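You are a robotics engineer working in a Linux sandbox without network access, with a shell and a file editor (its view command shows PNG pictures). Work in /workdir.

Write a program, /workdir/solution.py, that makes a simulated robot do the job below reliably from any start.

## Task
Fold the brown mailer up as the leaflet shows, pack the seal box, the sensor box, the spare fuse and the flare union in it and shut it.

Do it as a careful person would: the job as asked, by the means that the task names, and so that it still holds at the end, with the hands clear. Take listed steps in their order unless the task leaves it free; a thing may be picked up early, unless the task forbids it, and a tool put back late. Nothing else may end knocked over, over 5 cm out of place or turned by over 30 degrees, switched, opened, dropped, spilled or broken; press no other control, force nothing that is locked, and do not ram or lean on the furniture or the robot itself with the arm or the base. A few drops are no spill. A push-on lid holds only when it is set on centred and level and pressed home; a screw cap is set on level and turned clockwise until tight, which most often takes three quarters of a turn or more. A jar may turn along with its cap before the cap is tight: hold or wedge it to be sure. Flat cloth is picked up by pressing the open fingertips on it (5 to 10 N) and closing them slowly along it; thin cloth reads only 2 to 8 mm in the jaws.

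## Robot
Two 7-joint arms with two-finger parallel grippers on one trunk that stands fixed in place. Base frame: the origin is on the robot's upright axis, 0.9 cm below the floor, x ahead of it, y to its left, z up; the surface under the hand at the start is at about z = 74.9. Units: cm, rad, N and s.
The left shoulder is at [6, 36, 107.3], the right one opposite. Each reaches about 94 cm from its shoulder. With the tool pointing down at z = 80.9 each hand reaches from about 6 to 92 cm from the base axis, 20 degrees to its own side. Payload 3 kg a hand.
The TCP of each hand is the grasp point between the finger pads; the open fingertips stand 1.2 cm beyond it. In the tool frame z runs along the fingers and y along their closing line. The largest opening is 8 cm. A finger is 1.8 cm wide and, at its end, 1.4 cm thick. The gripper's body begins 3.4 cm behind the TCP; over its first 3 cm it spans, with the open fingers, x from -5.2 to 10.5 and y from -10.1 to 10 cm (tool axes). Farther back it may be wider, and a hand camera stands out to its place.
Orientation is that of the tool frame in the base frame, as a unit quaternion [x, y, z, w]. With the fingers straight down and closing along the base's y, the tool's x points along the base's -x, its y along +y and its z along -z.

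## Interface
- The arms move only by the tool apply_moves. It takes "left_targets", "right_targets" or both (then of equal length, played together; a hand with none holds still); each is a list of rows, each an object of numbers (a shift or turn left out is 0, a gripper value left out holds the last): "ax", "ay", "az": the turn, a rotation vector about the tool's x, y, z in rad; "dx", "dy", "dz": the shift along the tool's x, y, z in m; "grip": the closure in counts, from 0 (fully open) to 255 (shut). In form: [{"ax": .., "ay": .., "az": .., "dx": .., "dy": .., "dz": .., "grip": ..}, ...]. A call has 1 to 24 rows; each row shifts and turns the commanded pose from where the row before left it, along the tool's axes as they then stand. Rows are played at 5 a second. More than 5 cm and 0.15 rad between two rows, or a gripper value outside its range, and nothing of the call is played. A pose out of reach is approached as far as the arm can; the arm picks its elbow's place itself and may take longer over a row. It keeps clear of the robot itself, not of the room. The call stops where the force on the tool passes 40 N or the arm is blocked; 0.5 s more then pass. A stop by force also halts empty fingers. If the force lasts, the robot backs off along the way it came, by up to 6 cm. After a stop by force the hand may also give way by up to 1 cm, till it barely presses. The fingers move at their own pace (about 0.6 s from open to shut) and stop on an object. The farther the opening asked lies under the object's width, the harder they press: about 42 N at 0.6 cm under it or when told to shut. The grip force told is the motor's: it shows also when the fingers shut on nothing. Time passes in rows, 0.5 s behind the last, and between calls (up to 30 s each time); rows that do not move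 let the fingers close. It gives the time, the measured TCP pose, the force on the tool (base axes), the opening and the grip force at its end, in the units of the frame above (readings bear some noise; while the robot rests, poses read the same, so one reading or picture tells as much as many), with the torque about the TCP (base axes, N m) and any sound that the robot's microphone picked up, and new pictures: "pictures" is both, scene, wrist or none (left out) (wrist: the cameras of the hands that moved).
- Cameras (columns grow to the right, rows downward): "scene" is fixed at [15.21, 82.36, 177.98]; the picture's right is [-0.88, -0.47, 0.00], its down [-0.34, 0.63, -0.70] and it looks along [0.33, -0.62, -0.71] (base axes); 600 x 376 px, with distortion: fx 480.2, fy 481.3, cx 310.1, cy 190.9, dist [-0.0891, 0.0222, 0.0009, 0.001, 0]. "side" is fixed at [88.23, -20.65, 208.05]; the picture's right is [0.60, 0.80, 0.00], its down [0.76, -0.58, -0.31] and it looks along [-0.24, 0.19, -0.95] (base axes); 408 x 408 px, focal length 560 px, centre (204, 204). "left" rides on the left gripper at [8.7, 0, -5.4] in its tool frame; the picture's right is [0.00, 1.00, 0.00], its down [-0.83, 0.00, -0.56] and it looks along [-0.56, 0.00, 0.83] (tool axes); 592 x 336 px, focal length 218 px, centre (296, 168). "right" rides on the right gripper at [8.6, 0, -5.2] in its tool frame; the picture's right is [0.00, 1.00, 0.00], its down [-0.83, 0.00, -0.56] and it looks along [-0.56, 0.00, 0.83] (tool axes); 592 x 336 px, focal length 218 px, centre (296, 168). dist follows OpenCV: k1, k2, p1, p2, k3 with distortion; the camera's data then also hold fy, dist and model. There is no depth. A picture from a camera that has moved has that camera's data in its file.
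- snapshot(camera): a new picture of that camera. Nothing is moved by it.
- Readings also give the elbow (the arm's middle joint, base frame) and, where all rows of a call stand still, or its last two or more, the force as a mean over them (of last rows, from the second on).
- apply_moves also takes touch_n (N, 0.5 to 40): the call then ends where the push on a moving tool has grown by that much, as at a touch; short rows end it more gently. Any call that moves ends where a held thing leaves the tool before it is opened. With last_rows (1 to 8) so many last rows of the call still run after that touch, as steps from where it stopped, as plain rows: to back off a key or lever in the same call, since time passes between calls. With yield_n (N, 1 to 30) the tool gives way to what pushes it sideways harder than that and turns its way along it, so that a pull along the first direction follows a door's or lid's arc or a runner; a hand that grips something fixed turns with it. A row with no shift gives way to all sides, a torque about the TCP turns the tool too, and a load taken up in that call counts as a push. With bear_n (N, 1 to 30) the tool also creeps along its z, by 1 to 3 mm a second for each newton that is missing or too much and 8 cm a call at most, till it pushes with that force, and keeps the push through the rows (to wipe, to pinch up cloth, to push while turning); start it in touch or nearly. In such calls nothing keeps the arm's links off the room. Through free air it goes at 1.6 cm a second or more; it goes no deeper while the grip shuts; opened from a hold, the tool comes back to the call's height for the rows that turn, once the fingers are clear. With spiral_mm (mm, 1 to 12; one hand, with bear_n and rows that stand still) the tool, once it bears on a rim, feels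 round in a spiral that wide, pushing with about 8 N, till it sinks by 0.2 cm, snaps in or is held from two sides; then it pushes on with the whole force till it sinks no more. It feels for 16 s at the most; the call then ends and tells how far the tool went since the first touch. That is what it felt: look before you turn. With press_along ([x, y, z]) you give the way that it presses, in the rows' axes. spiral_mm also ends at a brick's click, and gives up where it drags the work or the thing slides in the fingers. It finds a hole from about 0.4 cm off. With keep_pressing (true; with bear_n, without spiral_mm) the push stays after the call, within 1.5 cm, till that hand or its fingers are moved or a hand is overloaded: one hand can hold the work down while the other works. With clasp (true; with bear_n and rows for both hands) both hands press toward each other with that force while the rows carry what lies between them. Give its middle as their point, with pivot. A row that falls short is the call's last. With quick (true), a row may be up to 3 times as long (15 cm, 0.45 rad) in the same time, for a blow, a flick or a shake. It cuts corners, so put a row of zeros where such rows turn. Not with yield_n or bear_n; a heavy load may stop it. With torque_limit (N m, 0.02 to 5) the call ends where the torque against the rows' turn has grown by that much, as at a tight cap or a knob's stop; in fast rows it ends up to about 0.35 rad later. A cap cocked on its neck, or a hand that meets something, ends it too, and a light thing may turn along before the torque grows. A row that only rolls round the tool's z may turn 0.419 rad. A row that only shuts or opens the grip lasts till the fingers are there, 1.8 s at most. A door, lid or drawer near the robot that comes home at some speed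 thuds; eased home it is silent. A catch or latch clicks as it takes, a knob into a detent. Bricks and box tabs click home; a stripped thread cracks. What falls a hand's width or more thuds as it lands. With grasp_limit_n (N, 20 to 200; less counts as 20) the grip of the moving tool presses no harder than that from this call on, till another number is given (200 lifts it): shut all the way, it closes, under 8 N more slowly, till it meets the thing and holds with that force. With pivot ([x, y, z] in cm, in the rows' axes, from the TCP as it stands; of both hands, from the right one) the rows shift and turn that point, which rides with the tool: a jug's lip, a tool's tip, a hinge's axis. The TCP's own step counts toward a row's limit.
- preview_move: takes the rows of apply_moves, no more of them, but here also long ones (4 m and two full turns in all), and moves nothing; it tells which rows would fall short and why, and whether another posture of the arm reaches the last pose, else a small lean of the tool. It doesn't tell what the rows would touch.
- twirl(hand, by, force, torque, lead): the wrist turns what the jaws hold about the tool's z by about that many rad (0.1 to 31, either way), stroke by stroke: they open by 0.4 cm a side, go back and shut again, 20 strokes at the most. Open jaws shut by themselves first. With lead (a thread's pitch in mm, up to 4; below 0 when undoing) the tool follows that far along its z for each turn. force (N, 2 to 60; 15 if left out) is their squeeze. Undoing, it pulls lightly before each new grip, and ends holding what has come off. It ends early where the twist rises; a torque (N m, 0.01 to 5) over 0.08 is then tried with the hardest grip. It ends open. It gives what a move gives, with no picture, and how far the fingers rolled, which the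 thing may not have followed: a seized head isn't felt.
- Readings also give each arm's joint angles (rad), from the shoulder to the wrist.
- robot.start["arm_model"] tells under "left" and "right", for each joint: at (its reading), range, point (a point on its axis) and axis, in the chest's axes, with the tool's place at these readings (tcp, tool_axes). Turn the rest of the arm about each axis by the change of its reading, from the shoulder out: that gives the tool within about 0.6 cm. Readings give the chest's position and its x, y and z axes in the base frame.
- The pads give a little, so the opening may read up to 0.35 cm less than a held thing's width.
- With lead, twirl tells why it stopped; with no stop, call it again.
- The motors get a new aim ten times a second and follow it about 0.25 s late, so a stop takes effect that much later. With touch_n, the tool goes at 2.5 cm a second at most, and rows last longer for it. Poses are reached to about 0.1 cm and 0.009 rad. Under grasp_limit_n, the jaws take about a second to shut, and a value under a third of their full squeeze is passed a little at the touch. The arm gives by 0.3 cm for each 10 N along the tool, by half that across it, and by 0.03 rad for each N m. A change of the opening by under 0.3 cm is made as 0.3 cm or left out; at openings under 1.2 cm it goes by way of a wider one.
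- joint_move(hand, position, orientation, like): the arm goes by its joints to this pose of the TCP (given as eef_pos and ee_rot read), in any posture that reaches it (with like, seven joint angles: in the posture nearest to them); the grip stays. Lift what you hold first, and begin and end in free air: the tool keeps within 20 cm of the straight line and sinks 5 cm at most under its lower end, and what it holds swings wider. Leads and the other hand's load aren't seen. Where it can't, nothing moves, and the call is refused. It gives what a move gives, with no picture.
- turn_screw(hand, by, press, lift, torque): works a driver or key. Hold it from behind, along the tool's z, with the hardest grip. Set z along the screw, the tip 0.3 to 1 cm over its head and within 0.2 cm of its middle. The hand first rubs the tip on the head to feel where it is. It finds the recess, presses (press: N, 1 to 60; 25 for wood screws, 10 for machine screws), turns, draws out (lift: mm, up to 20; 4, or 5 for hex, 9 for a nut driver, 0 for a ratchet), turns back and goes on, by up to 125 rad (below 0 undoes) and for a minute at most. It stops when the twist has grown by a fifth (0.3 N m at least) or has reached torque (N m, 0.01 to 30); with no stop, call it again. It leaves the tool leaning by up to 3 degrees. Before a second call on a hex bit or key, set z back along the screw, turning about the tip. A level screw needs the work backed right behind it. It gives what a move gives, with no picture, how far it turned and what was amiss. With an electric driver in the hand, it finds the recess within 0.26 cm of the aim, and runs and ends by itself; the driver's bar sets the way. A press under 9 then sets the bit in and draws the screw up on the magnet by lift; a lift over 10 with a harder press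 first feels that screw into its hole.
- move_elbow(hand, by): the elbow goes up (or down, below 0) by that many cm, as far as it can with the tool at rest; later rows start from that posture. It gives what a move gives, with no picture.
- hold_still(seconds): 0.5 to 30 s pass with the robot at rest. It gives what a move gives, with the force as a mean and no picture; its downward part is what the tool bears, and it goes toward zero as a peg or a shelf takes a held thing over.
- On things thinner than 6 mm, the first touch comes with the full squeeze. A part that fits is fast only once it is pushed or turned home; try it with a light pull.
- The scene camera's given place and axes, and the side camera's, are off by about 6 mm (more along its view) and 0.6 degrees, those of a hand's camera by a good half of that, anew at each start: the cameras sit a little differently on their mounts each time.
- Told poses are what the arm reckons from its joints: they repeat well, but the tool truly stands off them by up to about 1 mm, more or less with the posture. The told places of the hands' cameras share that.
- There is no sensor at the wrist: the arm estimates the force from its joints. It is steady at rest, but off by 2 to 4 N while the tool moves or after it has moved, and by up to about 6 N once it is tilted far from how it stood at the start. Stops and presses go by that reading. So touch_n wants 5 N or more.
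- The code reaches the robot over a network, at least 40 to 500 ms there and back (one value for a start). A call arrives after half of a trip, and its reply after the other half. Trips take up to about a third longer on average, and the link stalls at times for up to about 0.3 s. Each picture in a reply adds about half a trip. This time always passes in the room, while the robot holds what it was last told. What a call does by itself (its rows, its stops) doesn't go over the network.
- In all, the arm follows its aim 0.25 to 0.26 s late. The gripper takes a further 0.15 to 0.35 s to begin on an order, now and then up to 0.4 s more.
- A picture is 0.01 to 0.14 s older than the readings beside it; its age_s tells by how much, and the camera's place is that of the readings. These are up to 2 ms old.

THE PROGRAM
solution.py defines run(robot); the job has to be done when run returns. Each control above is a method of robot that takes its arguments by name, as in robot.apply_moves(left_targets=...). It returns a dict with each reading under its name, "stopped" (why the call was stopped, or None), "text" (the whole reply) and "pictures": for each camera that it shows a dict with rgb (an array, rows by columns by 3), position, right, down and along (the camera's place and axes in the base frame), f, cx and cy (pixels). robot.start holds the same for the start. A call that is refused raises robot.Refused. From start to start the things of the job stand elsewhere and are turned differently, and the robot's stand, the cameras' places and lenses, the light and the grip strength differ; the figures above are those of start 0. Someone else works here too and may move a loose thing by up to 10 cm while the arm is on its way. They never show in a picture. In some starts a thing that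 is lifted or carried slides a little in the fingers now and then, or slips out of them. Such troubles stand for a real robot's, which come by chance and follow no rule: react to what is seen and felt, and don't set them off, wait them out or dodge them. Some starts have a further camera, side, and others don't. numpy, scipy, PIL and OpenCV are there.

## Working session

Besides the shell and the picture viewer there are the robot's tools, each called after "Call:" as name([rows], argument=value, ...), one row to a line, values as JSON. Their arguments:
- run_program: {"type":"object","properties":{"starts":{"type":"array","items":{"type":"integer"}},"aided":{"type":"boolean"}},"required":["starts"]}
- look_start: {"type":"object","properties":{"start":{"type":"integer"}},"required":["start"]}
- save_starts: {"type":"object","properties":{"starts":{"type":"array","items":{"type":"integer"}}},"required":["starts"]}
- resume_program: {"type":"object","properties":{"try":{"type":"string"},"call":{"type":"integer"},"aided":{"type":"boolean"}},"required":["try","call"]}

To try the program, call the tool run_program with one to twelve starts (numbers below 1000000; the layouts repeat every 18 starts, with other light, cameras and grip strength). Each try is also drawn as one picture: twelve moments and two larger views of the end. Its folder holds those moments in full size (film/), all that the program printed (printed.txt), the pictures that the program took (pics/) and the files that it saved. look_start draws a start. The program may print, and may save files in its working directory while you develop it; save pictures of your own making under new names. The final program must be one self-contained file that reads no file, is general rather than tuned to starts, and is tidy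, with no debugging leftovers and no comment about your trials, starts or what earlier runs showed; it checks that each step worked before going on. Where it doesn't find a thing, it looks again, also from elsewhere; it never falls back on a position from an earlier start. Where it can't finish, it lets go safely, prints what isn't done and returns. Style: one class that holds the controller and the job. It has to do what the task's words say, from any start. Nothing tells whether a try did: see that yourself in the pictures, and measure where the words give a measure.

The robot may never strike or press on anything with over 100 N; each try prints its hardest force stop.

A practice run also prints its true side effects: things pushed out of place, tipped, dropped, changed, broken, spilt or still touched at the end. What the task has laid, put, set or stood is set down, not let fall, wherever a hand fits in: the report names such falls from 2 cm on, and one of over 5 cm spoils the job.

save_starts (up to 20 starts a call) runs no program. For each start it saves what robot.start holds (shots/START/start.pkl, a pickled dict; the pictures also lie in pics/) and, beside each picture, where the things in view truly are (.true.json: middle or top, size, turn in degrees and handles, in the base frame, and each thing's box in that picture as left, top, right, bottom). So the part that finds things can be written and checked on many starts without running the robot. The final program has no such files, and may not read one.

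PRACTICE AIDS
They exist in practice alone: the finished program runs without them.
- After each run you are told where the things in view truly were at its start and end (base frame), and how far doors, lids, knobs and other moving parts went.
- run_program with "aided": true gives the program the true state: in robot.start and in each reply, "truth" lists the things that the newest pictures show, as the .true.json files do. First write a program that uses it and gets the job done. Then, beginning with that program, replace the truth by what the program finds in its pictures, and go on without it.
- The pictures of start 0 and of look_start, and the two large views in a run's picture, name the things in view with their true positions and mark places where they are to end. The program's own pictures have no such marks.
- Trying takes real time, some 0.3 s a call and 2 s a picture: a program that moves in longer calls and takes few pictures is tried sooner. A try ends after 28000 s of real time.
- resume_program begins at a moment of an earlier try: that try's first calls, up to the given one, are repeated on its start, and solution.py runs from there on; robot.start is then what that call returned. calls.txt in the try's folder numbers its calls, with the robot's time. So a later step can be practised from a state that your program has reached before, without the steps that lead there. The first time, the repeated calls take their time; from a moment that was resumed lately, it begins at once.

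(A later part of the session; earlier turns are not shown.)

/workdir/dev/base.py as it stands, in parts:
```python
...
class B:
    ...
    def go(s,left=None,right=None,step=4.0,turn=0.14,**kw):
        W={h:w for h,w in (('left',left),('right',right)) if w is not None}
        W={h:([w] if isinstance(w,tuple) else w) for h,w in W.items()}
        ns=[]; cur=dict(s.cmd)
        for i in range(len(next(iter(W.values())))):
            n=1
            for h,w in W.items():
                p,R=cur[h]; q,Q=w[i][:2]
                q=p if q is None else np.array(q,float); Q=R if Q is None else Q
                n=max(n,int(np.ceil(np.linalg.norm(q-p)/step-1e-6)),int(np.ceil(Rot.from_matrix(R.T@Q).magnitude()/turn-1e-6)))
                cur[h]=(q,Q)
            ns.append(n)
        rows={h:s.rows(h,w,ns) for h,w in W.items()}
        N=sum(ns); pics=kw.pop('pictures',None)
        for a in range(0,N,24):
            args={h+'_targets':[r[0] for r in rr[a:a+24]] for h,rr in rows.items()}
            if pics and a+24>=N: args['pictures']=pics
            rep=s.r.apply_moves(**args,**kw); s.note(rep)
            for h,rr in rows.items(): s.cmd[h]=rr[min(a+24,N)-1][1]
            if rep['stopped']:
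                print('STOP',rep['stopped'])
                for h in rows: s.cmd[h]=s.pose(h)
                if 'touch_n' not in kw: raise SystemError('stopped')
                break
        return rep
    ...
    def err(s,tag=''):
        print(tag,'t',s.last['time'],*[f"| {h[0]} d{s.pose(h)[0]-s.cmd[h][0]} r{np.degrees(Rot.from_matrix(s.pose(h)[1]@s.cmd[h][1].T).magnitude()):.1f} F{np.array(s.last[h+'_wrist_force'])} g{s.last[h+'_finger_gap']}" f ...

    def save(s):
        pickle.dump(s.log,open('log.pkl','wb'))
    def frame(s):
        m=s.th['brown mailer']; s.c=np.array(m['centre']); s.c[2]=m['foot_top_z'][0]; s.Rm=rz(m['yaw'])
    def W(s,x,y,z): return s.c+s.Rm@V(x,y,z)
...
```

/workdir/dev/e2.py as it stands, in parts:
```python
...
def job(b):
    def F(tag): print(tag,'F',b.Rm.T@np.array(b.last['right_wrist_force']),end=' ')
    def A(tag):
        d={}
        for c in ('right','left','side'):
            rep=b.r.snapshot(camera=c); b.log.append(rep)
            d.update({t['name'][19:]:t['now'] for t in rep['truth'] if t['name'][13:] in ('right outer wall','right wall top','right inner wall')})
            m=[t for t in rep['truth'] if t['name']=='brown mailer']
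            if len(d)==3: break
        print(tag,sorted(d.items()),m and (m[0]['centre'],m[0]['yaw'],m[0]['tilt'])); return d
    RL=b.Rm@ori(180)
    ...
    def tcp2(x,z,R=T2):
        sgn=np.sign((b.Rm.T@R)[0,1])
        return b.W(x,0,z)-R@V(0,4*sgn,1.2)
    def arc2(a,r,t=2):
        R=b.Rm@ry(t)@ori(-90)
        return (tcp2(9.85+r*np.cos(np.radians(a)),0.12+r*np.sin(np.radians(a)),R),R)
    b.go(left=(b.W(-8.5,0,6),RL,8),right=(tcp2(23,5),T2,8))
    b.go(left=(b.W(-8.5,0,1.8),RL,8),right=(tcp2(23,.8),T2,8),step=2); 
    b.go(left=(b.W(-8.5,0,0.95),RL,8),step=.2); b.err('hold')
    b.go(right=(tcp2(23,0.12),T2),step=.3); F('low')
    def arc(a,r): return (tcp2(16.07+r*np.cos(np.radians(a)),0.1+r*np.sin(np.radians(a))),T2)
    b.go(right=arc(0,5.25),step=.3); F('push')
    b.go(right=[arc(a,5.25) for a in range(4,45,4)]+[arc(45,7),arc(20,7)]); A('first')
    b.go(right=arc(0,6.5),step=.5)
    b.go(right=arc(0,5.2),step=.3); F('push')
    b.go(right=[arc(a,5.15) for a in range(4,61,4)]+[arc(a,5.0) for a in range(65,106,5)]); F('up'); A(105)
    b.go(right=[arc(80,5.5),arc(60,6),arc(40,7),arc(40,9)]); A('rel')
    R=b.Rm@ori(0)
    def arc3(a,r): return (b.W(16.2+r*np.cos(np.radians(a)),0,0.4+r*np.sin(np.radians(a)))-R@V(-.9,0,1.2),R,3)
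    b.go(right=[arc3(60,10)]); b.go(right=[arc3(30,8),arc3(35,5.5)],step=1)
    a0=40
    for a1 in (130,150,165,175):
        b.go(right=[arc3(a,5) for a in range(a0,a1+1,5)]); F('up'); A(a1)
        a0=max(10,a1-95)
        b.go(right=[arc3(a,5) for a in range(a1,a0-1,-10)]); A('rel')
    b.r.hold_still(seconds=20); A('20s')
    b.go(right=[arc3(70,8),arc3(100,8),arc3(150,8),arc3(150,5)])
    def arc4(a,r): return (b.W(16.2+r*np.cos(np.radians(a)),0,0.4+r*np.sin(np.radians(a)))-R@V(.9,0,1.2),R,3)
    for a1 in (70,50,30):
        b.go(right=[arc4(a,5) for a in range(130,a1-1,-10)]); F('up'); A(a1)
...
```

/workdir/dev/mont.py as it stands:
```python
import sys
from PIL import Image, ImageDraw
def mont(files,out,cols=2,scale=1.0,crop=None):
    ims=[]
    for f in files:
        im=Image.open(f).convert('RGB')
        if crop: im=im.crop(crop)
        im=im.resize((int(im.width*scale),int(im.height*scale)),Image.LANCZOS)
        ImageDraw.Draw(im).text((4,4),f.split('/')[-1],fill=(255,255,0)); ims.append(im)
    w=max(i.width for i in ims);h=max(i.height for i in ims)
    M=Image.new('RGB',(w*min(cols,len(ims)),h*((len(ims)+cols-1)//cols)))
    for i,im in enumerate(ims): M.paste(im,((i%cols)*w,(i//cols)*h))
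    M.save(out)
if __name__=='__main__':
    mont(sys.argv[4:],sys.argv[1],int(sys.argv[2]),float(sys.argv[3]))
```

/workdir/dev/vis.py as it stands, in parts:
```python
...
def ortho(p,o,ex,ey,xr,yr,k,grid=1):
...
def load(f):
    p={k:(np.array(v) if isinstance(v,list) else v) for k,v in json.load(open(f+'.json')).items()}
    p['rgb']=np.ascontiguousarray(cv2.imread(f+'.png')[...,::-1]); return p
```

Call:
run_program(starts=[3], aided=true)

```text
start 3: the program ran to its end; ended at 104 s after 46 calls; force stops 0; side effects: kit mailer is still touched; picture: runs/012_start3/film.png
truly, at the start (base frame, cm): brown mailer middle [54.8, 4.7, 74.9], turned -79.0 degrees; seal box middle [71.0, 32.1, 75.7], turned 94.0 degrees; brown mailer inside top [55.2, 4.8, 75.1], turned -79.0 degrees; sensor box middle [61.3, 31.8, 75.7], turned 139.0 degrees; spare fuse middle [48.9, -26.6, 76.0], turned 58.0 degrees; flare union middle [68.4, -32.4, 75.7], turned 119.0 degrees; brown mailer left wall top middle [51.8, 20.5, 74.9], turned to 0.0 degrees (shut 90.0, open 0.0); brown mailer right inner wall middle [58.3, -14.2, 74.9], turned to 0.0 degrees (shut 90.0, open 0.0); brown mailer left inner wall middle [51.2, 23.7, 74.9], turned to 0.0 degrees (shut 90.0, open 0.0); brown mailer left outer wall middle [52.4, 17.3, 74.9], turned to -0.0 degrees (shut 90.0, open 0.0); brown mailer right wall top middle [57.7, -11.1, 74.9], turned to 0.0 degrees (shut 90.0, open 0.0); brown mailer left front ear middle [44.2, 15.0, 74.9], turned to -0.0 degrees (shut 90.0, open 0.0); brown mailer right outer wall middle [57.1, -7.8, 74.9], turned to -0.0 degrees (shut 90.0, open 0.0); brown mailer right front ear middle [48.7, -8.6, 74.9], turned to -0.0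 degrees (shut 90.0, open 0.0); brown mailer left back ear middle [60.9, 18.1, 74.9], turned to 0.0 degrees (shut 90.0, open 0.0); brown mailer right back ear middle [65.3, -5.5, 74.9], turned to 0.0 degrees (shut 90.0, open 0.0)
truly, at the end (base frame, cm): brown mailer middle [54.8, 5.0, 74.9], turned -79.0 degrees; seal box middle [71.0, 32.1, 75.7], turned 94.0 degrees; brown mailer inside top [55.2, 5.1, 75.1], turned -79.0 degrees; sensor box middle [61.3, 31.8, 75.7], turned 139.0 degrees; spare fuse middle [48.9, -26.6, 76.0], turned 58.0 degrees; flare union middle [68.4, -32.4, 75.7], turned 119.0 degrees; brown mailer left outer wall middle [52.4, 17.6, 74.9], turned to 0.0 degrees (shut 90.0, open 0.0); brown mailer right outer wall middle [57.1, -7.6, 74.9], turned to -0.0 degrees (shut 90.0, open 0.0); brown mailer right inner wall middle [58.0, -12.4, 77.6], turned to 58.8 degrees (shut 90.0, open 0.0); brown mailer right wall top middle [57.7, -10.8, 75.0], turned to 4.2 degrees (shut 90.0, open 0.0); brown mailer left wall top middle [51.8, 20.8, 74.9], turned to 0.0 degrees (shut 90.0, open 0.0); brown mailer left back ear middle [60.9, 18.3, 74.9], turned to 0.0 degrees (shut 90.0, open 0.0); brown mailer left front ear middle [44.3, 15.2, 74.9], turned to 0.0 degrees (shut 90.0, open 0.0); brown mailer right front ear middle [48.7, -8.3, 74.9], turned to -0.0 degrees (shut 90.0, open 0.0); brown mailer right back ear middle [65.3, -5.2, 74.9], turned to 0.0 degrees (shut 90.0, open 0.0); brown mailer left inner wall middle [51.2, 24.0, 74.9], turned to -0.0 degrees (shut 90.0, open 0.0)
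truly, parts that move: brown mailer left wall top turns from 90 (shut) to 0 (open) degrees: 0 at the start, 0 to 0 on the way, 0 at the end; brown mailer right inner wall turns from 90 (shut) to 0 (open) degrees: 0 at the start, 0 to 154.8 on the way, 58.8 at the end; brown mailer left inner wall turns from 90 (shut) to 0 (open) degrees: 0 at the start, 0 to 0 on the way, -0 at the end; brown mailer left outer wall turns from 90 (shut) to 0 (open) degrees: -0 at the start, -0 to -0 on the way, 0 at the end; brown mailer right wall top turns from 90 (shut) to 0 (open) degrees: 0 at the start, -1.4 to 21.5 on the way, 4.2 at the end; brown mailer left front ear turns from 90 (shut) to 0 (open) degrees: -0 at the start, -0 to -0 on the way, 0 at the end; brown mailer right outer wall turns from 90 (shut) to 0 (open) degrees: -0 at the start, -0 to 3.7 on the way, -0 at the end; brown mailer right front ear turns from 90 (shut) to 0 (open) degrees: -0 at the start, -0 to -0 on the way, -0 at the end
hold t 5.7 | l d[0.03 0.01 0.57] r0.5 F[-5.3  3.4 17.6] g8.0 | r d[-0.09  0.    0.08] r0.2 F[-0.3  1.5 -0.3] g8.0
low F [-0.11 -0.59 -0.2 ] push F [10.18  0.47 -1.2 ] first [('inner wall', 3.7), ('outer wall', 0.1), ('wall top', -1.4)] ([54.8, 5.0, 74.9], -79.0, 0)
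push F [10.22 -0.87  0.  ] up F [ 0.1  -0.53 -0.2 ] 105 [('inner wall', 92.2), ('outer wall', 3.7), ('wall top', 12.0)] ([54.8, 5.1, 74.9], -79.0, 0)
rel [('inner wall', 45.7), ('outer wall', 0.5), ('wall top', 1.1)] ([54.8, 5.1, 74.9], -79.0, 0)
up F [ 0.81 -0.56  0.8 ] 130 [('inner wall', 120.4), ('outer wall', 2.5), ('wall top', 9.6)] ([54.8, 5.0, 74.9], -79.0, 0)
rel [('inner wall', 61.9), ('outer wall', 0.8), ('wall top', 1.4)] ([54.8, 5.0, 74.9], -79.0, 0)
up F [ 1.12 -1.03  0.1 ] 150 [('inner wall', 141.9), ('outer wall', 1.0), ('wall top', 8.5)] ([54.8, 5.0, 74.9], -79.0, 0)
rel [('inner wall', 74.1), ('outer wall', 1.0), ('wall top', 1.4)] ([54.8, 5.0, 74.9], -79.0, 0)
up F [ 0.42 -2.02  1.2 ] 165 [('inner wall', 154.8), ('outer wall', -0.0), ('wall top', 9.9)] ([54.8, 5.0, 74.9], -79.0, 0)
rel [('inner wall', 83.7), ('outer wall', 0.2), ('wall top', 1.4)] ([54.8, 5.0, 74.9], -79.0, 0)
up F [-2.37 -1.17  2.2 ] 175 [('inner wall', 154.3), ('outer wall', -0.0), ('wall top', 21.5)] ([54.8, 5.0, 74.9], -79.0, 0)
rel [('inner wall', 88.4), ('outer wall', 0.2), ('wall top', 7.6)] ([54.8, 5.0, 74.9], -79.0, 0)
20s [('inner wall', 88.3), ('outer wall', 0.2), ('wall top', 7.6)] ([54.8, 5.0, 74.9], -79.0, 0)
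up F [-1.35 -0.14 -0.8 ] 70 [('inner wall', 65.4), ('outer wall', -0.0), ('wall top', 4.6)] ([54.8, 5.0, 74.9], -79.0, 0)
rel [('inner wall', 70.1), ('outer wall', -0.0), ('wall top', 4.6)] ([54.8, 5.0, 74.9], -79.0, 0)
up F [-1.18 -0.28  0.1 ] 50 [('inner wall', 48.3), ('outer wall', -0.0), ('wall top', 2.4)] ([54.8, 5.0, 74.9], -79.0, 0)
rel [('inner wall', 70.1), ('outer wall', -0.0), ('wall top', 4.2)] ([54.8, 5.0, 74.9], -79.0, 0)
up F [-2.37  0.36  0.  ] 30 [('inner wall', 31.2), ('outer wall', -0.0), ('wall top', 0.5)] ([54.8, 5.0, 74.9], -79.0, 0)
rel [('inner wall', 58.8), ('outer wall', -0.0), ('wall top', 4.2)] ([54.8, 5.0, 74.9], -79.0, 0)
```

```bash
cd /workdir
python3 - <<'EOF'
s=open('dev/e2.py').read()
a=s.index("    for a1 in (130,150,165,175):")
s=s[:a]+'''    for a1,wait in ((160,0),(160,15),(178,0)):
        b.go(right=[arc3(a,5.3) for a in range(a0,a1+1,6)]+[arc3(a1,5.3)])
        if wait: b.r.hold_still(seconds=wait)
        F('up'); A(a1)
        a0=55
        b.go(right=[arc3(a,5) for a in range(a1,a0-1,-15)]); A('rel')
'''
s=s.replace("print(tag,sorted(d.items()),m and (m[0]['centre'],m[0]['yaw'],m[0]['tilt']))","print(tag,[d.get(k) for k in ('outer wall','wall top','inner wall')])")
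s=s.replace("b.err('hold')","pass").replace("; F('low')","")
open('dev/e2.py','w').write(s)
EOF
cat dev/base.py dev/e2.py > solution.py
```

```text
(no output)
```

Call:
run_program(starts=[21,39,57,7], aided=true)

```text
start 21: the program ran to its end; ended at 65 s after 28 calls; force stops 0; side effects: kit mailer is still touched; picture: runs/013_start21/film.png
truly, at the start (base frame, cm): brown mailer middle [54.8, 4.7, 74.9], turned -79.0 degrees; seal box middle [71.0, 32.1, 75.7], turned 94.0 degrees; brown mailer inside top [55.2, 4.8, 75.1], turned -79.0 degrees; sensor box middle [61.3, 31.8, 75.7], turned 139.0 degrees; spare fuse middle [48.9, -26.6, 76.0], turned 58.0 degrees; flare union middle [68.4, -32.4, 75.7], turned 119.0 degrees; brown mailer right inner wall middle [58.3, -14.2, 74.9], turned to 0.0 degrees (shut 90.0, open 0.0); brown mailer right wall top middle [57.7, -11.1, 74.9], turned to 0.0 degrees (shut 90.0, open 0.0); brown mailer right front ear middle [48.7, -8.6, 74.9], turned to -0.0 degrees (shut 90.0, open 0.0); brown mailer right outer wall middle [57.1, -7.8, 74.9], turned to -0.0 degrees (shut 90.0, open 0.0); brown mailer right back ear middle [65.3, -5.5, 74.9], turned to 0.0 degrees (shut 90.0, open 0.0); brown mailer left inner wall middle [51.2, 23.7, 74.9], turned to 0.0 degrees (shut 90.0, open 0.0); brown mailer left wall top middle [51.8, 20.5, 74.9], turned to 0.0 degrees (shut 90.0, open 0.0); brown mailer left outer wall middle [52.4, 17.3, 74.9], turned to -0.0 degrees (shut 90.0, open 0.0); brown mailer left front ear middle [44.2, 15.0, 74.9], turned to -0.0 degrees (shut 90.0, open 0.0); brown mailer front wall middle [46.3, 3.2, 74.9], turned to 0.0 degrees (shut 90.0, open 0.0)
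truly, at the end (base frame, cm): brown mailer middle [54.7, 5.3, 74.9], turned -79.0 degrees; seal box middle [71.0, 32.1, 75.7], turned 94.0 degrees; brown mailer inside top [55.1, 5.3, 75.1], turned -79.0 degrees; sensor box middle [61.3, 31.8, 75.7], turned 139.0 degrees; spare fuse middle [48.9, -26.6, 76.0], turned 58.0 degrees; flare union middle [68.4, -32.4, 75.7], turned 119.0 degrees; brown mailer left outer wall middle [52.4, 17.8, 74.9], turned to 0.0 degrees (shut 90.0, open 0.0); brown mailer right inner wall middle [57.6, -10.3, 77.9], turned to 91.8 degrees (shut 90.0, open 0.0); brown mailer right wall top middle [57.7, -10.6, 75.0], turned to 8.9 degrees (shut 90.0, open 0.0); brown mailer left wall top middle [51.8, 21.1, 74.9], turned to 0.0 degrees (shut 90.0, open 0.0); brown mailer right outer wall middle [57.1, -7.3, 74.9], turned to 0.0 degrees (shut 90.0, open 0.0); brown mailer left back ear middle [60.8, 18.6, 74.9], turned to 0.0 degrees (shut 90.0, open 0.0); brown mailer left front ear middle [44.2, 15.5, 74.9], turned to 0.0 degrees (shut 90.0, open 0.0); brown mailer left inner wall middle [51.2, 24.2, 74.9], turned to 0.0 degrees (shut 90.0, open 0.0); brown mailer front wall middle [46.3, 3.7, 74.9], turned to 0.0 degrees (shut 90.0, open 0.0); brown mailer back wall middle [63.2, 6.8, 74.9], turned to -0.0 degrees (shut 90.0, open 0.0)
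truly, parts that move: brown mailer right inner wall turns from 90 (shut) to 0 (open) degrees: 0 at the start, -0.7 to 154.3 on the way, 91.8 at the end; brown mailer right wall top turns from 90 (shut) to 0 (open) degrees: 0 at the start, -0.6 to 24.5 on the way, 8.9 at the end; brown mailer right front ear turns from 90 (shut) to 0 (open) degrees: -0 at the start, -0 to -0 on the way, -0 at the end; brown mailer right outer wall turns from 90 (shut) to 0 (open) degrees: -0 at the start, -0 to 0.7 on the way, 0 at the end; brown mailer right back ear turns from 90 (shut) to 0 (open) degrees: 0 at the start, 0 to 0 on the way, 0 at the end; brown mailer left inner wall turns from 90 (shut) to 0 (open) degrees: 0 at the start, 0 to 0 on the way, 0 at the end; brown mailer left wall top turns from 90 (shut) to 0 (open) degrees: 0 at the start, 0 to 0 on the way, 0 at the end; brown mailer left outer wall turns from 90 (shut) to 0 (open) degrees: -0 at the start, -0 to -0 on the way, 0 at the end
push F [10.04  0.29  1.1 ] first [0.7, -0.6, -0.7]
push F [ 6.85 -0.92 -0.1 ] up F [-1.16 -2.83 16.5 ] 105 [-0.0, 0.2, 102.5]
rel [-0.0, 0.1, 50.2]
up F [-0.41 -0.53  1.8 ] 160 [-0.0, 9.2, 149.3]
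rel [0.2, 1.4, 77.7]
up F [-0.65  0.33  3.1 ] 160 [0.0, 6.8, 151.8]
rel [0.1, 1.5, 90.9]
up F [-1.23 -1.09  1.8 ] 178 [-0.0, 24.5, 154.3]
rel [0.0, 8.9, 91.8]

start 39: the program ran to its end; ended at 74 s after 28 calls; force stops 0; side effects: kit mailer is still touched; picture: runs/013_start39/film.png
truly, at the start (base frame, cm): brown mailer middle [54.8, 4.7, 74.9], turned -79.0 degrees; seal box middle [71.0, 32.1, 75.7], turned 94.0 degrees; brown mailer inside top [55.2, 4.8, 75.1], turned -79.0 degrees; sensor box middle [61.3, 31.8, 75.7], turned 139.0 degrees; spare fuse middle [48.9, -26.6, 76.0], turned 58.0 degrees; flare union middle [68.4, -32.4, 75.7], turned 119.0 degrees; brown mailer right inner wall middle [58.3, -14.2, 74.9], turned to 0.0 degrees (shut 90.0, open 0.0); brown mailer left back ear middle [60.9, 18.1, 74.9], turned to 0.0 degrees (shut 90.0, open 0.0); brown mailer left lid wing middle [69.6, 18.6, 74.9], turned to 0.0 degrees (shut 90.0, open 0.0); brown mailer right wall top middle [57.7, -11.1, 74.9], turned to 0.0 degrees (shut 90.0, open 0.0); brown mailer left inner wall middle [51.2, 23.7, 74.9], turned to 0.0 degrees (shut 90.0, open 0.0); brown mailer left wall top middle [51.8, 20.5, 74.9], turned to 0.0 degrees (shut 90.0, open 0.0); brown mailer left outer wall middle [52.4, 17.3, 74.9], turned to -0.0 degrees (shut 90.0, open 0.0); brown mailer right outer wall middle [57.1, -7.8, 74.9], turned to -0.0 degrees (shut 90.0, open 0.0); brown mailer right front ear middle [48.7, -8.6, 74.9], turned to -0.0 degrees (shut 90.0, open 0.0); brown mailer right back ear middle [65.3, -5.5, 74.9], turned to 0.0 degrees (shut 90.0, open 0.0)
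truly, at the end (base frame, cm): brown mailer middle [54.8, 5.2, 74.9], turned -80.0 degrees; seal box middle [71.0, 32.1, 75.7], turned 94.0 degrees; brown mailer inside top [55.2, 5.2, 75.1], turned -80.0 degrees; sensor box middle [61.3, 31.8, 75.7], turned 139.0 degrees; spare fuse middle [48.9, -26.6, 76.0], turned 58.0 degrees; brown mailer left outer wall middle [52.5, 17.7, 74.9], turned to 0.0 degrees (shut 90.0, open 0.0); brown mailer right inner wall middle [57.7, -10.4, 77.9], turned to 91.6 degrees (shut 90.0, open 0.0); brown mailer right wall top middle [57.7, -10.7, 75.0], turned to 9.6 degrees (shut 90.0, open 0.0); brown mailer left wall top middle [51.9, 21.0, 74.9], turned to -0.0 degrees (shut 90.0, open 0.0); brown mailer left front ear middle [44.3, 15.4, 74.9], turned to 0.0 degrees (shut 90.0, open 0.0); brown mailer right outer wall middle [57.1, -7.4, 74.9], turned to 0.1 degrees (shut 90.0, open 0.0); brown mailer left back ear middle [60.9, 18.5, 74.9], turned to 0.0 degrees (shut 90.0, open 0.0); brown mailer left inner wall middle [51.3, 24.1, 74.9], turned to -0.0 degrees (shut 90.0, open 0.0); brown mailer front wall middle [46.4, 3.6, 74.9], turned to 0.0 degrees (shut 90.0, open 0.0); brown mailer back wall middle [63.3, 6.7, 74.9], turned to -0.0 degrees (shut 90.0, open 0.0); brown mailer right back ear middle [65.3, -5.1, 74.9], turned to 0.0 degrees (shut 90.0, open 0.0)
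truly, parts that move: brown mailer right inner wall turns from 90 (shut) to 0 (open) degrees: 0 at the start, -0.3 to 154.3 on the way, 91.6 at the end; brown mailer left back ear turns from 90 (shut) to 0 (open) degrees: 0 at the start, 0 to 0 on the way, 0 at the end; brown mailer left lid wing turns from 90 (shut) to 0 (open) degrees: 0 at the start, 0 to 0 on the way, 0 at the end; brown mailer right wall top turns from 90 (shut) to 0 (open) degrees: 0 at the start, -0.4 to 24.8 on the way, 9.6 at the end; brown mailer left inner wall turns from 90 (shut) to 0 (open) degrees: 0 at the start, 0 to 0 on the way, -0 at the end; brown mailer left wall top turns from 90 (shut) to 0 (open) degrees: 0 at the start, 0 to 0 on the way, -0 at the end; brown mailer left outer wall turns from 90 (shut) to 0 (open) degrees: -0 at the start, -0 to -0 on the way, 0 at the end; brown mailer right outer wall turns from 90 (shut) to 0 (open) degrees: -0 at the start, -0 to 1.5 on the way, 0.1 at the end
push F [ 8.63 -0.15 -2.5 ] first [0.7, -0.4, -0.3]
push F [ 7.31  0.41 -1.2 ] up F [-0.08  0.12 11.5 ] 105 [-0.0, 0.3, 102.4]
rel [0.0, 0.7, 52.0]
up F [0.45 0.22 0.5 ] 160 [1.2, 10.0, 149.0]
rel [-0.0, 2.6, 79.8]
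up F [ 0.15  0.79 -0.4 ] 160 [-0.0, 8.1, 150.3]
rel [0.2, 2.6, 90.0]
up F [0.04 0.2  1.9 ] 178 [-0.0, 24.8, 154.2]
rel [0.1, 9.6, 91.6]

start 57: the program ran to its end; ended at 67 s after 28 calls; force stops 0; side effects: kit mailer is still touched; picture: runs/013_start57/film.png
truly, at the start (base frame, cm): brown mailer middle [54.8, 4.7, 74.9], turned -79.0 degrees; seal box middle [71.0, 32.1, 75.7], turned 94.0 degrees; brown mailer inside top [55.2, 4.8, 75.1], turned -79.0 degrees; sensor box middle [61.3, 31.8, 75.7], turned 139.0 degrees; spare fuse middle [48.9, -26.6, 76.0], turned 58.0 degrees; flare union middle [68.4, -32.4, 75.7], turned 119.0 degrees; brown mailer left inner wall middle [51.2, 23.7, 74.9], turned to 0.0 degrees (shut 90.0, open 0.0); brown mailer left wall top middle [51.8, 20.5, 74.9], turned to 0.0 degrees (shut 90.0, open 0.0); brown mailer right inner wall middle [58.3, -14.2, 74.9], turned to 0.0 degrees (shut 90.0, open 0.0); brown mailer left outer wall middle [52.4, 17.3, 74.9], turned to -0.0 degrees (shut 90.0, open 0.0); brown mailer left back ear middle [60.9, 18.1, 74.9], turned to 0.0 degrees (shut 90.0, open 0.0); brown mailer right wall top middle [57.7, -11.1, 74.9], turned to 0.0 degrees (shut 90.0, open 0.0); brown mailer left front ear middle [44.2, 15.0, 74.9], turned to -0.0 degrees (shut 90.0, open 0.0); brown mailer right outer wall middle [57.1, -7.8, 74.9], turned to -0.0 degrees (shut 90.0, open 0.0); brown mailer right front ear middle [48.7, -8.6, 74.9], turned to -0.0 degrees (shut 90.0, open 0.0); brown mailer left lid wing middle [69.6, 18.6, 74.9], turned to 0.0 degrees (shut 90.0, open 0.0)
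truly, at the end (base frame, cm): brown mailer middle [54.8, 5.1, 74.9], turned -79.0 degrees; seal box middle [71.0, 32.1, 75.7], turned 94.0 degrees; brown mailer inside top [55.2, 5.1, 75.1], turned -79.0 degrees; sensor box middle [61.3, 31.8, 75.7], turned 139.0 degrees; spare fuse middle [48.9, -26.6, 76.0], turned 58.0 degrees; flare union middle [68.4, -32.4, 75.7], turned 119.0 degrees; brown mailer left outer wall middle [52.5, 17.6, 74.9], turned to 0.0 degrees (shut 90.0, open 0.0); brown mailer right inner wall middle [57.7, -10.6, 77.9], turned to 91.6 degrees (shut 90.0, open 0.0); brown mailer right wall top middle [57.7, -10.8, 75.0], turned to 8.9 degrees (shut 90.0, open 0.0); brown mailer left wall top middle [51.9, 20.9, 74.9], turned to -0.0 degrees (shut 90.0, open 0.0); brown mailer left back ear middle [60.9, 18.4, 74.9], turned to 0.0 degrees (shut 90.0, open 0.0); brown mailer right outer wall middle [57.1, -7.5, 74.9], turned to 0.0 degrees (shut 90.0, open 0.0); brown mailer left front ear middle [44.3, 15.3, 74.9], turned to 0.0 degrees (shut 90.0, open 0.0); brown mailer left inner wall middle [51.3, 24.0, 74.9], turned to -0.0 degrees (shut 90.0, open 0.0); brown mailer back wall middle [63.3, 6.6, 74.9], turned to -0.0 degrees (shut 90.0, open 0.0); brown mailer front wall middle [46.4, 3.5, 74.9], turned to 0.0 degrees (shut 90.0, open 0.0)
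truly, parts that move: brown mailer left inner wall turns from 90 (shut) to 0 (open) degrees: 0 at the start, 0 to 0 on the way, -0 at the end; brown mailer left wall top turns from 90 (shut) to 0 (open) degrees: 0 at the start, 0 to 0 on the way, -0 at the end; brown mailer right inner wall turns from 90 (shut) to 0 (open) degrees: 0 at the start, 0 to 154.3 on the way, 91.6 at the end; brown mailer left outer wall turns from 90 (shut) to 0 (open) degrees: -0 at the start, -0 to -0 on the way, 0 at the end; brown mailer left back ear turns from 90 (shut) to 0 (open) degrees: 0 at the start, 0 to 0 on the way, 0 at the end; brown mailer right wall top turns from 90 (shut) to 0 (open) degrees: 0 at the start, 0 to 24.3 on the way, 8.9 at the end; brown mailer left front ear turns from 90 (shut) to 0 (open) degrees: -0 at the start, -0 to -0 on the way, 0 at the end; brown mailer right outer wall turns from 90 (shut) to 0 (open) degrees: -0 at the start, -0 to 0.8 on the way, 0 at the end
push F [8.62 0.87 0.8 ] first [0.0, -0.0, 0.1]
push F [ 9.81  0.13 -1.  ] up F [-0.07 -0.9  12.2 ] 105 [-0.0, 0.3, 102.7]
rel [-0.0, 0.2, 51.4]
up F [ 0.16 -0.74  1.6 ] 160 [0.8, 8.8, 149.6]
rel [0.1, 1.4, 78.3]
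up F [ 0.1  -0.53  1.9 ] 160 [-0.0, 6.9, 151.2]
rel [0.0, 1.5, 90.5]
up F [-1.53  0.5   3.8 ] 178 [-0.0, 24.3, 154.2]
rel [0.0, 8.9, 91.6]

start 7: the program ran to its end; ended at 69 s after 28 calls; force stops 0; side effects: kit mailer is still touched; picture: runs/013_start7/film.png
truly, at the start (base frame, cm): brown mailer middle [53.3, 0.7, 73.7], turned -75.0 degrees; seal box middle [58.1, 32.6, 74.5], turned 14.0 degrees; brown mailer inside top [53.7, 0.9, 73.9], turned -75.0 degrees; sensor box middle [65.0, 44.1, 74.4], turned -124.0 degrees; spare fuse middle [67.1, -41.2, 74.8], turned 86.0 degrees; flare union middle [59.8, -28.4, 74.6], turned -56.0 degrees; brown mailer left lid wing middle [67.1, 15.6, 73.7], turned to 0.0 degrees (shut 90.0, open 0.0); brown mailer left back ear middle [58.4, 14.5, 73.7], turned to 0.0 degrees (shut 90.0, open 0.0); brown mailer left inner wall middle [48.4, 19.4, 73.7], turned to 0.0 degrees (shut 90.0, open 0.0); brown mailer left wall top middle [49.2, 16.3, 73.7], turned to 0.0 degrees (shut 90.0, open 0.0); brown mailer right inner wall middle [58.2, -17.9, 73.7], turned to 0.0 degrees (shut 90.0, open 0.0); brown mailer left outer wall middle [50.0, 13.1, 73.7], turned to -0.0 degrees (shut 90.0, open 0.0); brown mailer right wall top middle [57.4, -14.8, 73.7], turned to 0.0 degrees (shut 90.0, open 0.0); brown mailer right outer wall middle [56.5, -11.6, 73.7], turned to -0.0 degrees (shut 90.0, open 0.0); brown mailer lid middle [69.8, 5.1, 73.7], turned to -0.0 degrees (shut 90.0, open 0.0); brown mailer right front ear middle [48.1, -13.0, 73.7], turned to -0.0 degrees (shut 90.0, open 0.0)
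truly, at the end (base frame, cm): brown mailer middle [53.3, 1.0, 73.7], turned -75.0 degrees; seal box middle [58.1, 32.6, 74.5], turned 14.0 degrees; brown mailer inside top [53.7, 1.1, 73.9], turned -75.0 degrees; sensor box middle [65.0, 44.1, 74.4], turned -124.0 degrees; spare fuse middle [67.1, -41.2, 74.8], turned 86.0 degrees; flare union middle [59.8, -28.4, 74.6], turned -56.0 degrees; brown mailer left outer wall middle [50.0, 13.4, 73.7], turned to 0.0 degrees (shut 90.0, open 0.0); brown mailer right inner wall middle [57.3, -14.3, 76.7], turned to 91.9 degrees (shut 90.0, open 0.0); brown mailer right wall top middle [57.3, -14.5, 73.8], turned to 9.2 degrees (shut 90.0, open 0.0); brown mailer left wall top middle [49.2, 16.6, 73.7], turned to -0.0 degrees (shut 90.0, open 0.0); brown mailer right outer wall middle [56.5, -11.3, 73.7], turned to 0.1 degrees (shut 90.0, open 0.0); brown mailer left back ear middle [58.4, 14.8, 73.7], turned to 0.0 degrees (shut 90.0, open 0.0); brown mailer left front ear middle [42.1, 10.5, 73.7], turned to 0.0 degrees (shut 90.0, open 0.0); brown mailer left inner wall middle [48.4, 19.7, 73.7], turned to -0.0 degrees (shut 90.0, open 0.0); brown mailer front wall middle [45.0, -1.1, 73.7], turned to 0.0 degrees (shut 90.0, open 0.0); brown mailer back wall middle [61.6, 3.2, 73.7], turned to 0.0 degrees (shut 90.0, open 0.0)
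truly, parts that move: brown mailer left lid wing turns from 90 (shut) to 0 (open) degrees: 0 at the start, 0 to 0 on the way, 0 at the end; brown mailer left back ear turns from 90 (shut) to 0 (open) degrees: 0 at the start, 0 to 0 on the way, 0 at the end; brown mailer left inner wall turns from 90 (shut) to 0 (open) degrees: 0 at the start, 0 to 0 on the way, -0 at the end; brown mailer left wall top turns from 90 (shut) to 0 (open) degrees: 0 at the start, 0 to 0 on the way, -0 at the end; brown mailer right inner wall turns from 90 (shut) to 0 (open) degrees: 0 at the start, 0 to 154.3 on the way, 91.9 at the end; brown mailer left outer wall turns from 90 (shut) to 0 (open) degrees: -0 at the start, -0 to -0 on the way, 0 at the end; brown mailer right wall top turns from 90 (shut) to 0 (open) degrees: 0 at the start, -1.5 to 24.4 on the way, 9.2 at the end; brown mailer right outer wall turns from 90 (shut) to 0 (open) degrees: -0 at the start, -0 to 6.9 on the way, 0.1 at the end
push F [12.09  0.69 -2.5 ] first [0.2, -1.5, 6.3]
push F [10.35  2.3   0.  ] up F [ 2.03 -0.54  0.  ] 105 [6.9, 12.0, 89.1]
rel [0.4, 1.1, 43.7]
up F [3.02 0.85 0.7 ] 160 [0.5, 9.6, 149.8]
rel [0.2, 1.4, 79.1]
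up F [ 2.95 -2.14 -1.  ] 160 [0.2, 7.2, 151.9]
rel [0.0, 1.5, 90.9]
up F [-1.78 -0.46  0.8 ] 178 [-0.0, 24.4, 154.3]
rel [0.1, 9.2, 91.9]
```

```bash
cd /workdir
python3 - <<'EOF'
import sys; sys.path.insert(0,'dev')
from vis import *
ims=[]
for s in range(18):
    d=pickle.load(open(f'shots/{s}/start.pkl','rb'))
    z=[t for t in json.load(open(f'shots/{s}/pics/000_scene.true.json'))['things'] if t['name']=='brown mailer'][0]['foot_top_z'][0]
    im=ortho(d['pictures']['scene'],np.array([0,0,z]),np.array([0,-1.,0]),np.array([1.,0,0]),(-70,70),(10,120),3,10)
    cv2.putText(im,str(s),(20,30),0,.8,(255,255,255),2); ims.append(im)
ims+= [np.zeros_like(ims[0])]*2
save('v/a.png',np.vstack([np.hstack(ims[i:i+4]) for i in range(0,20,4)]))
EOF
```

```text
(no output)
```

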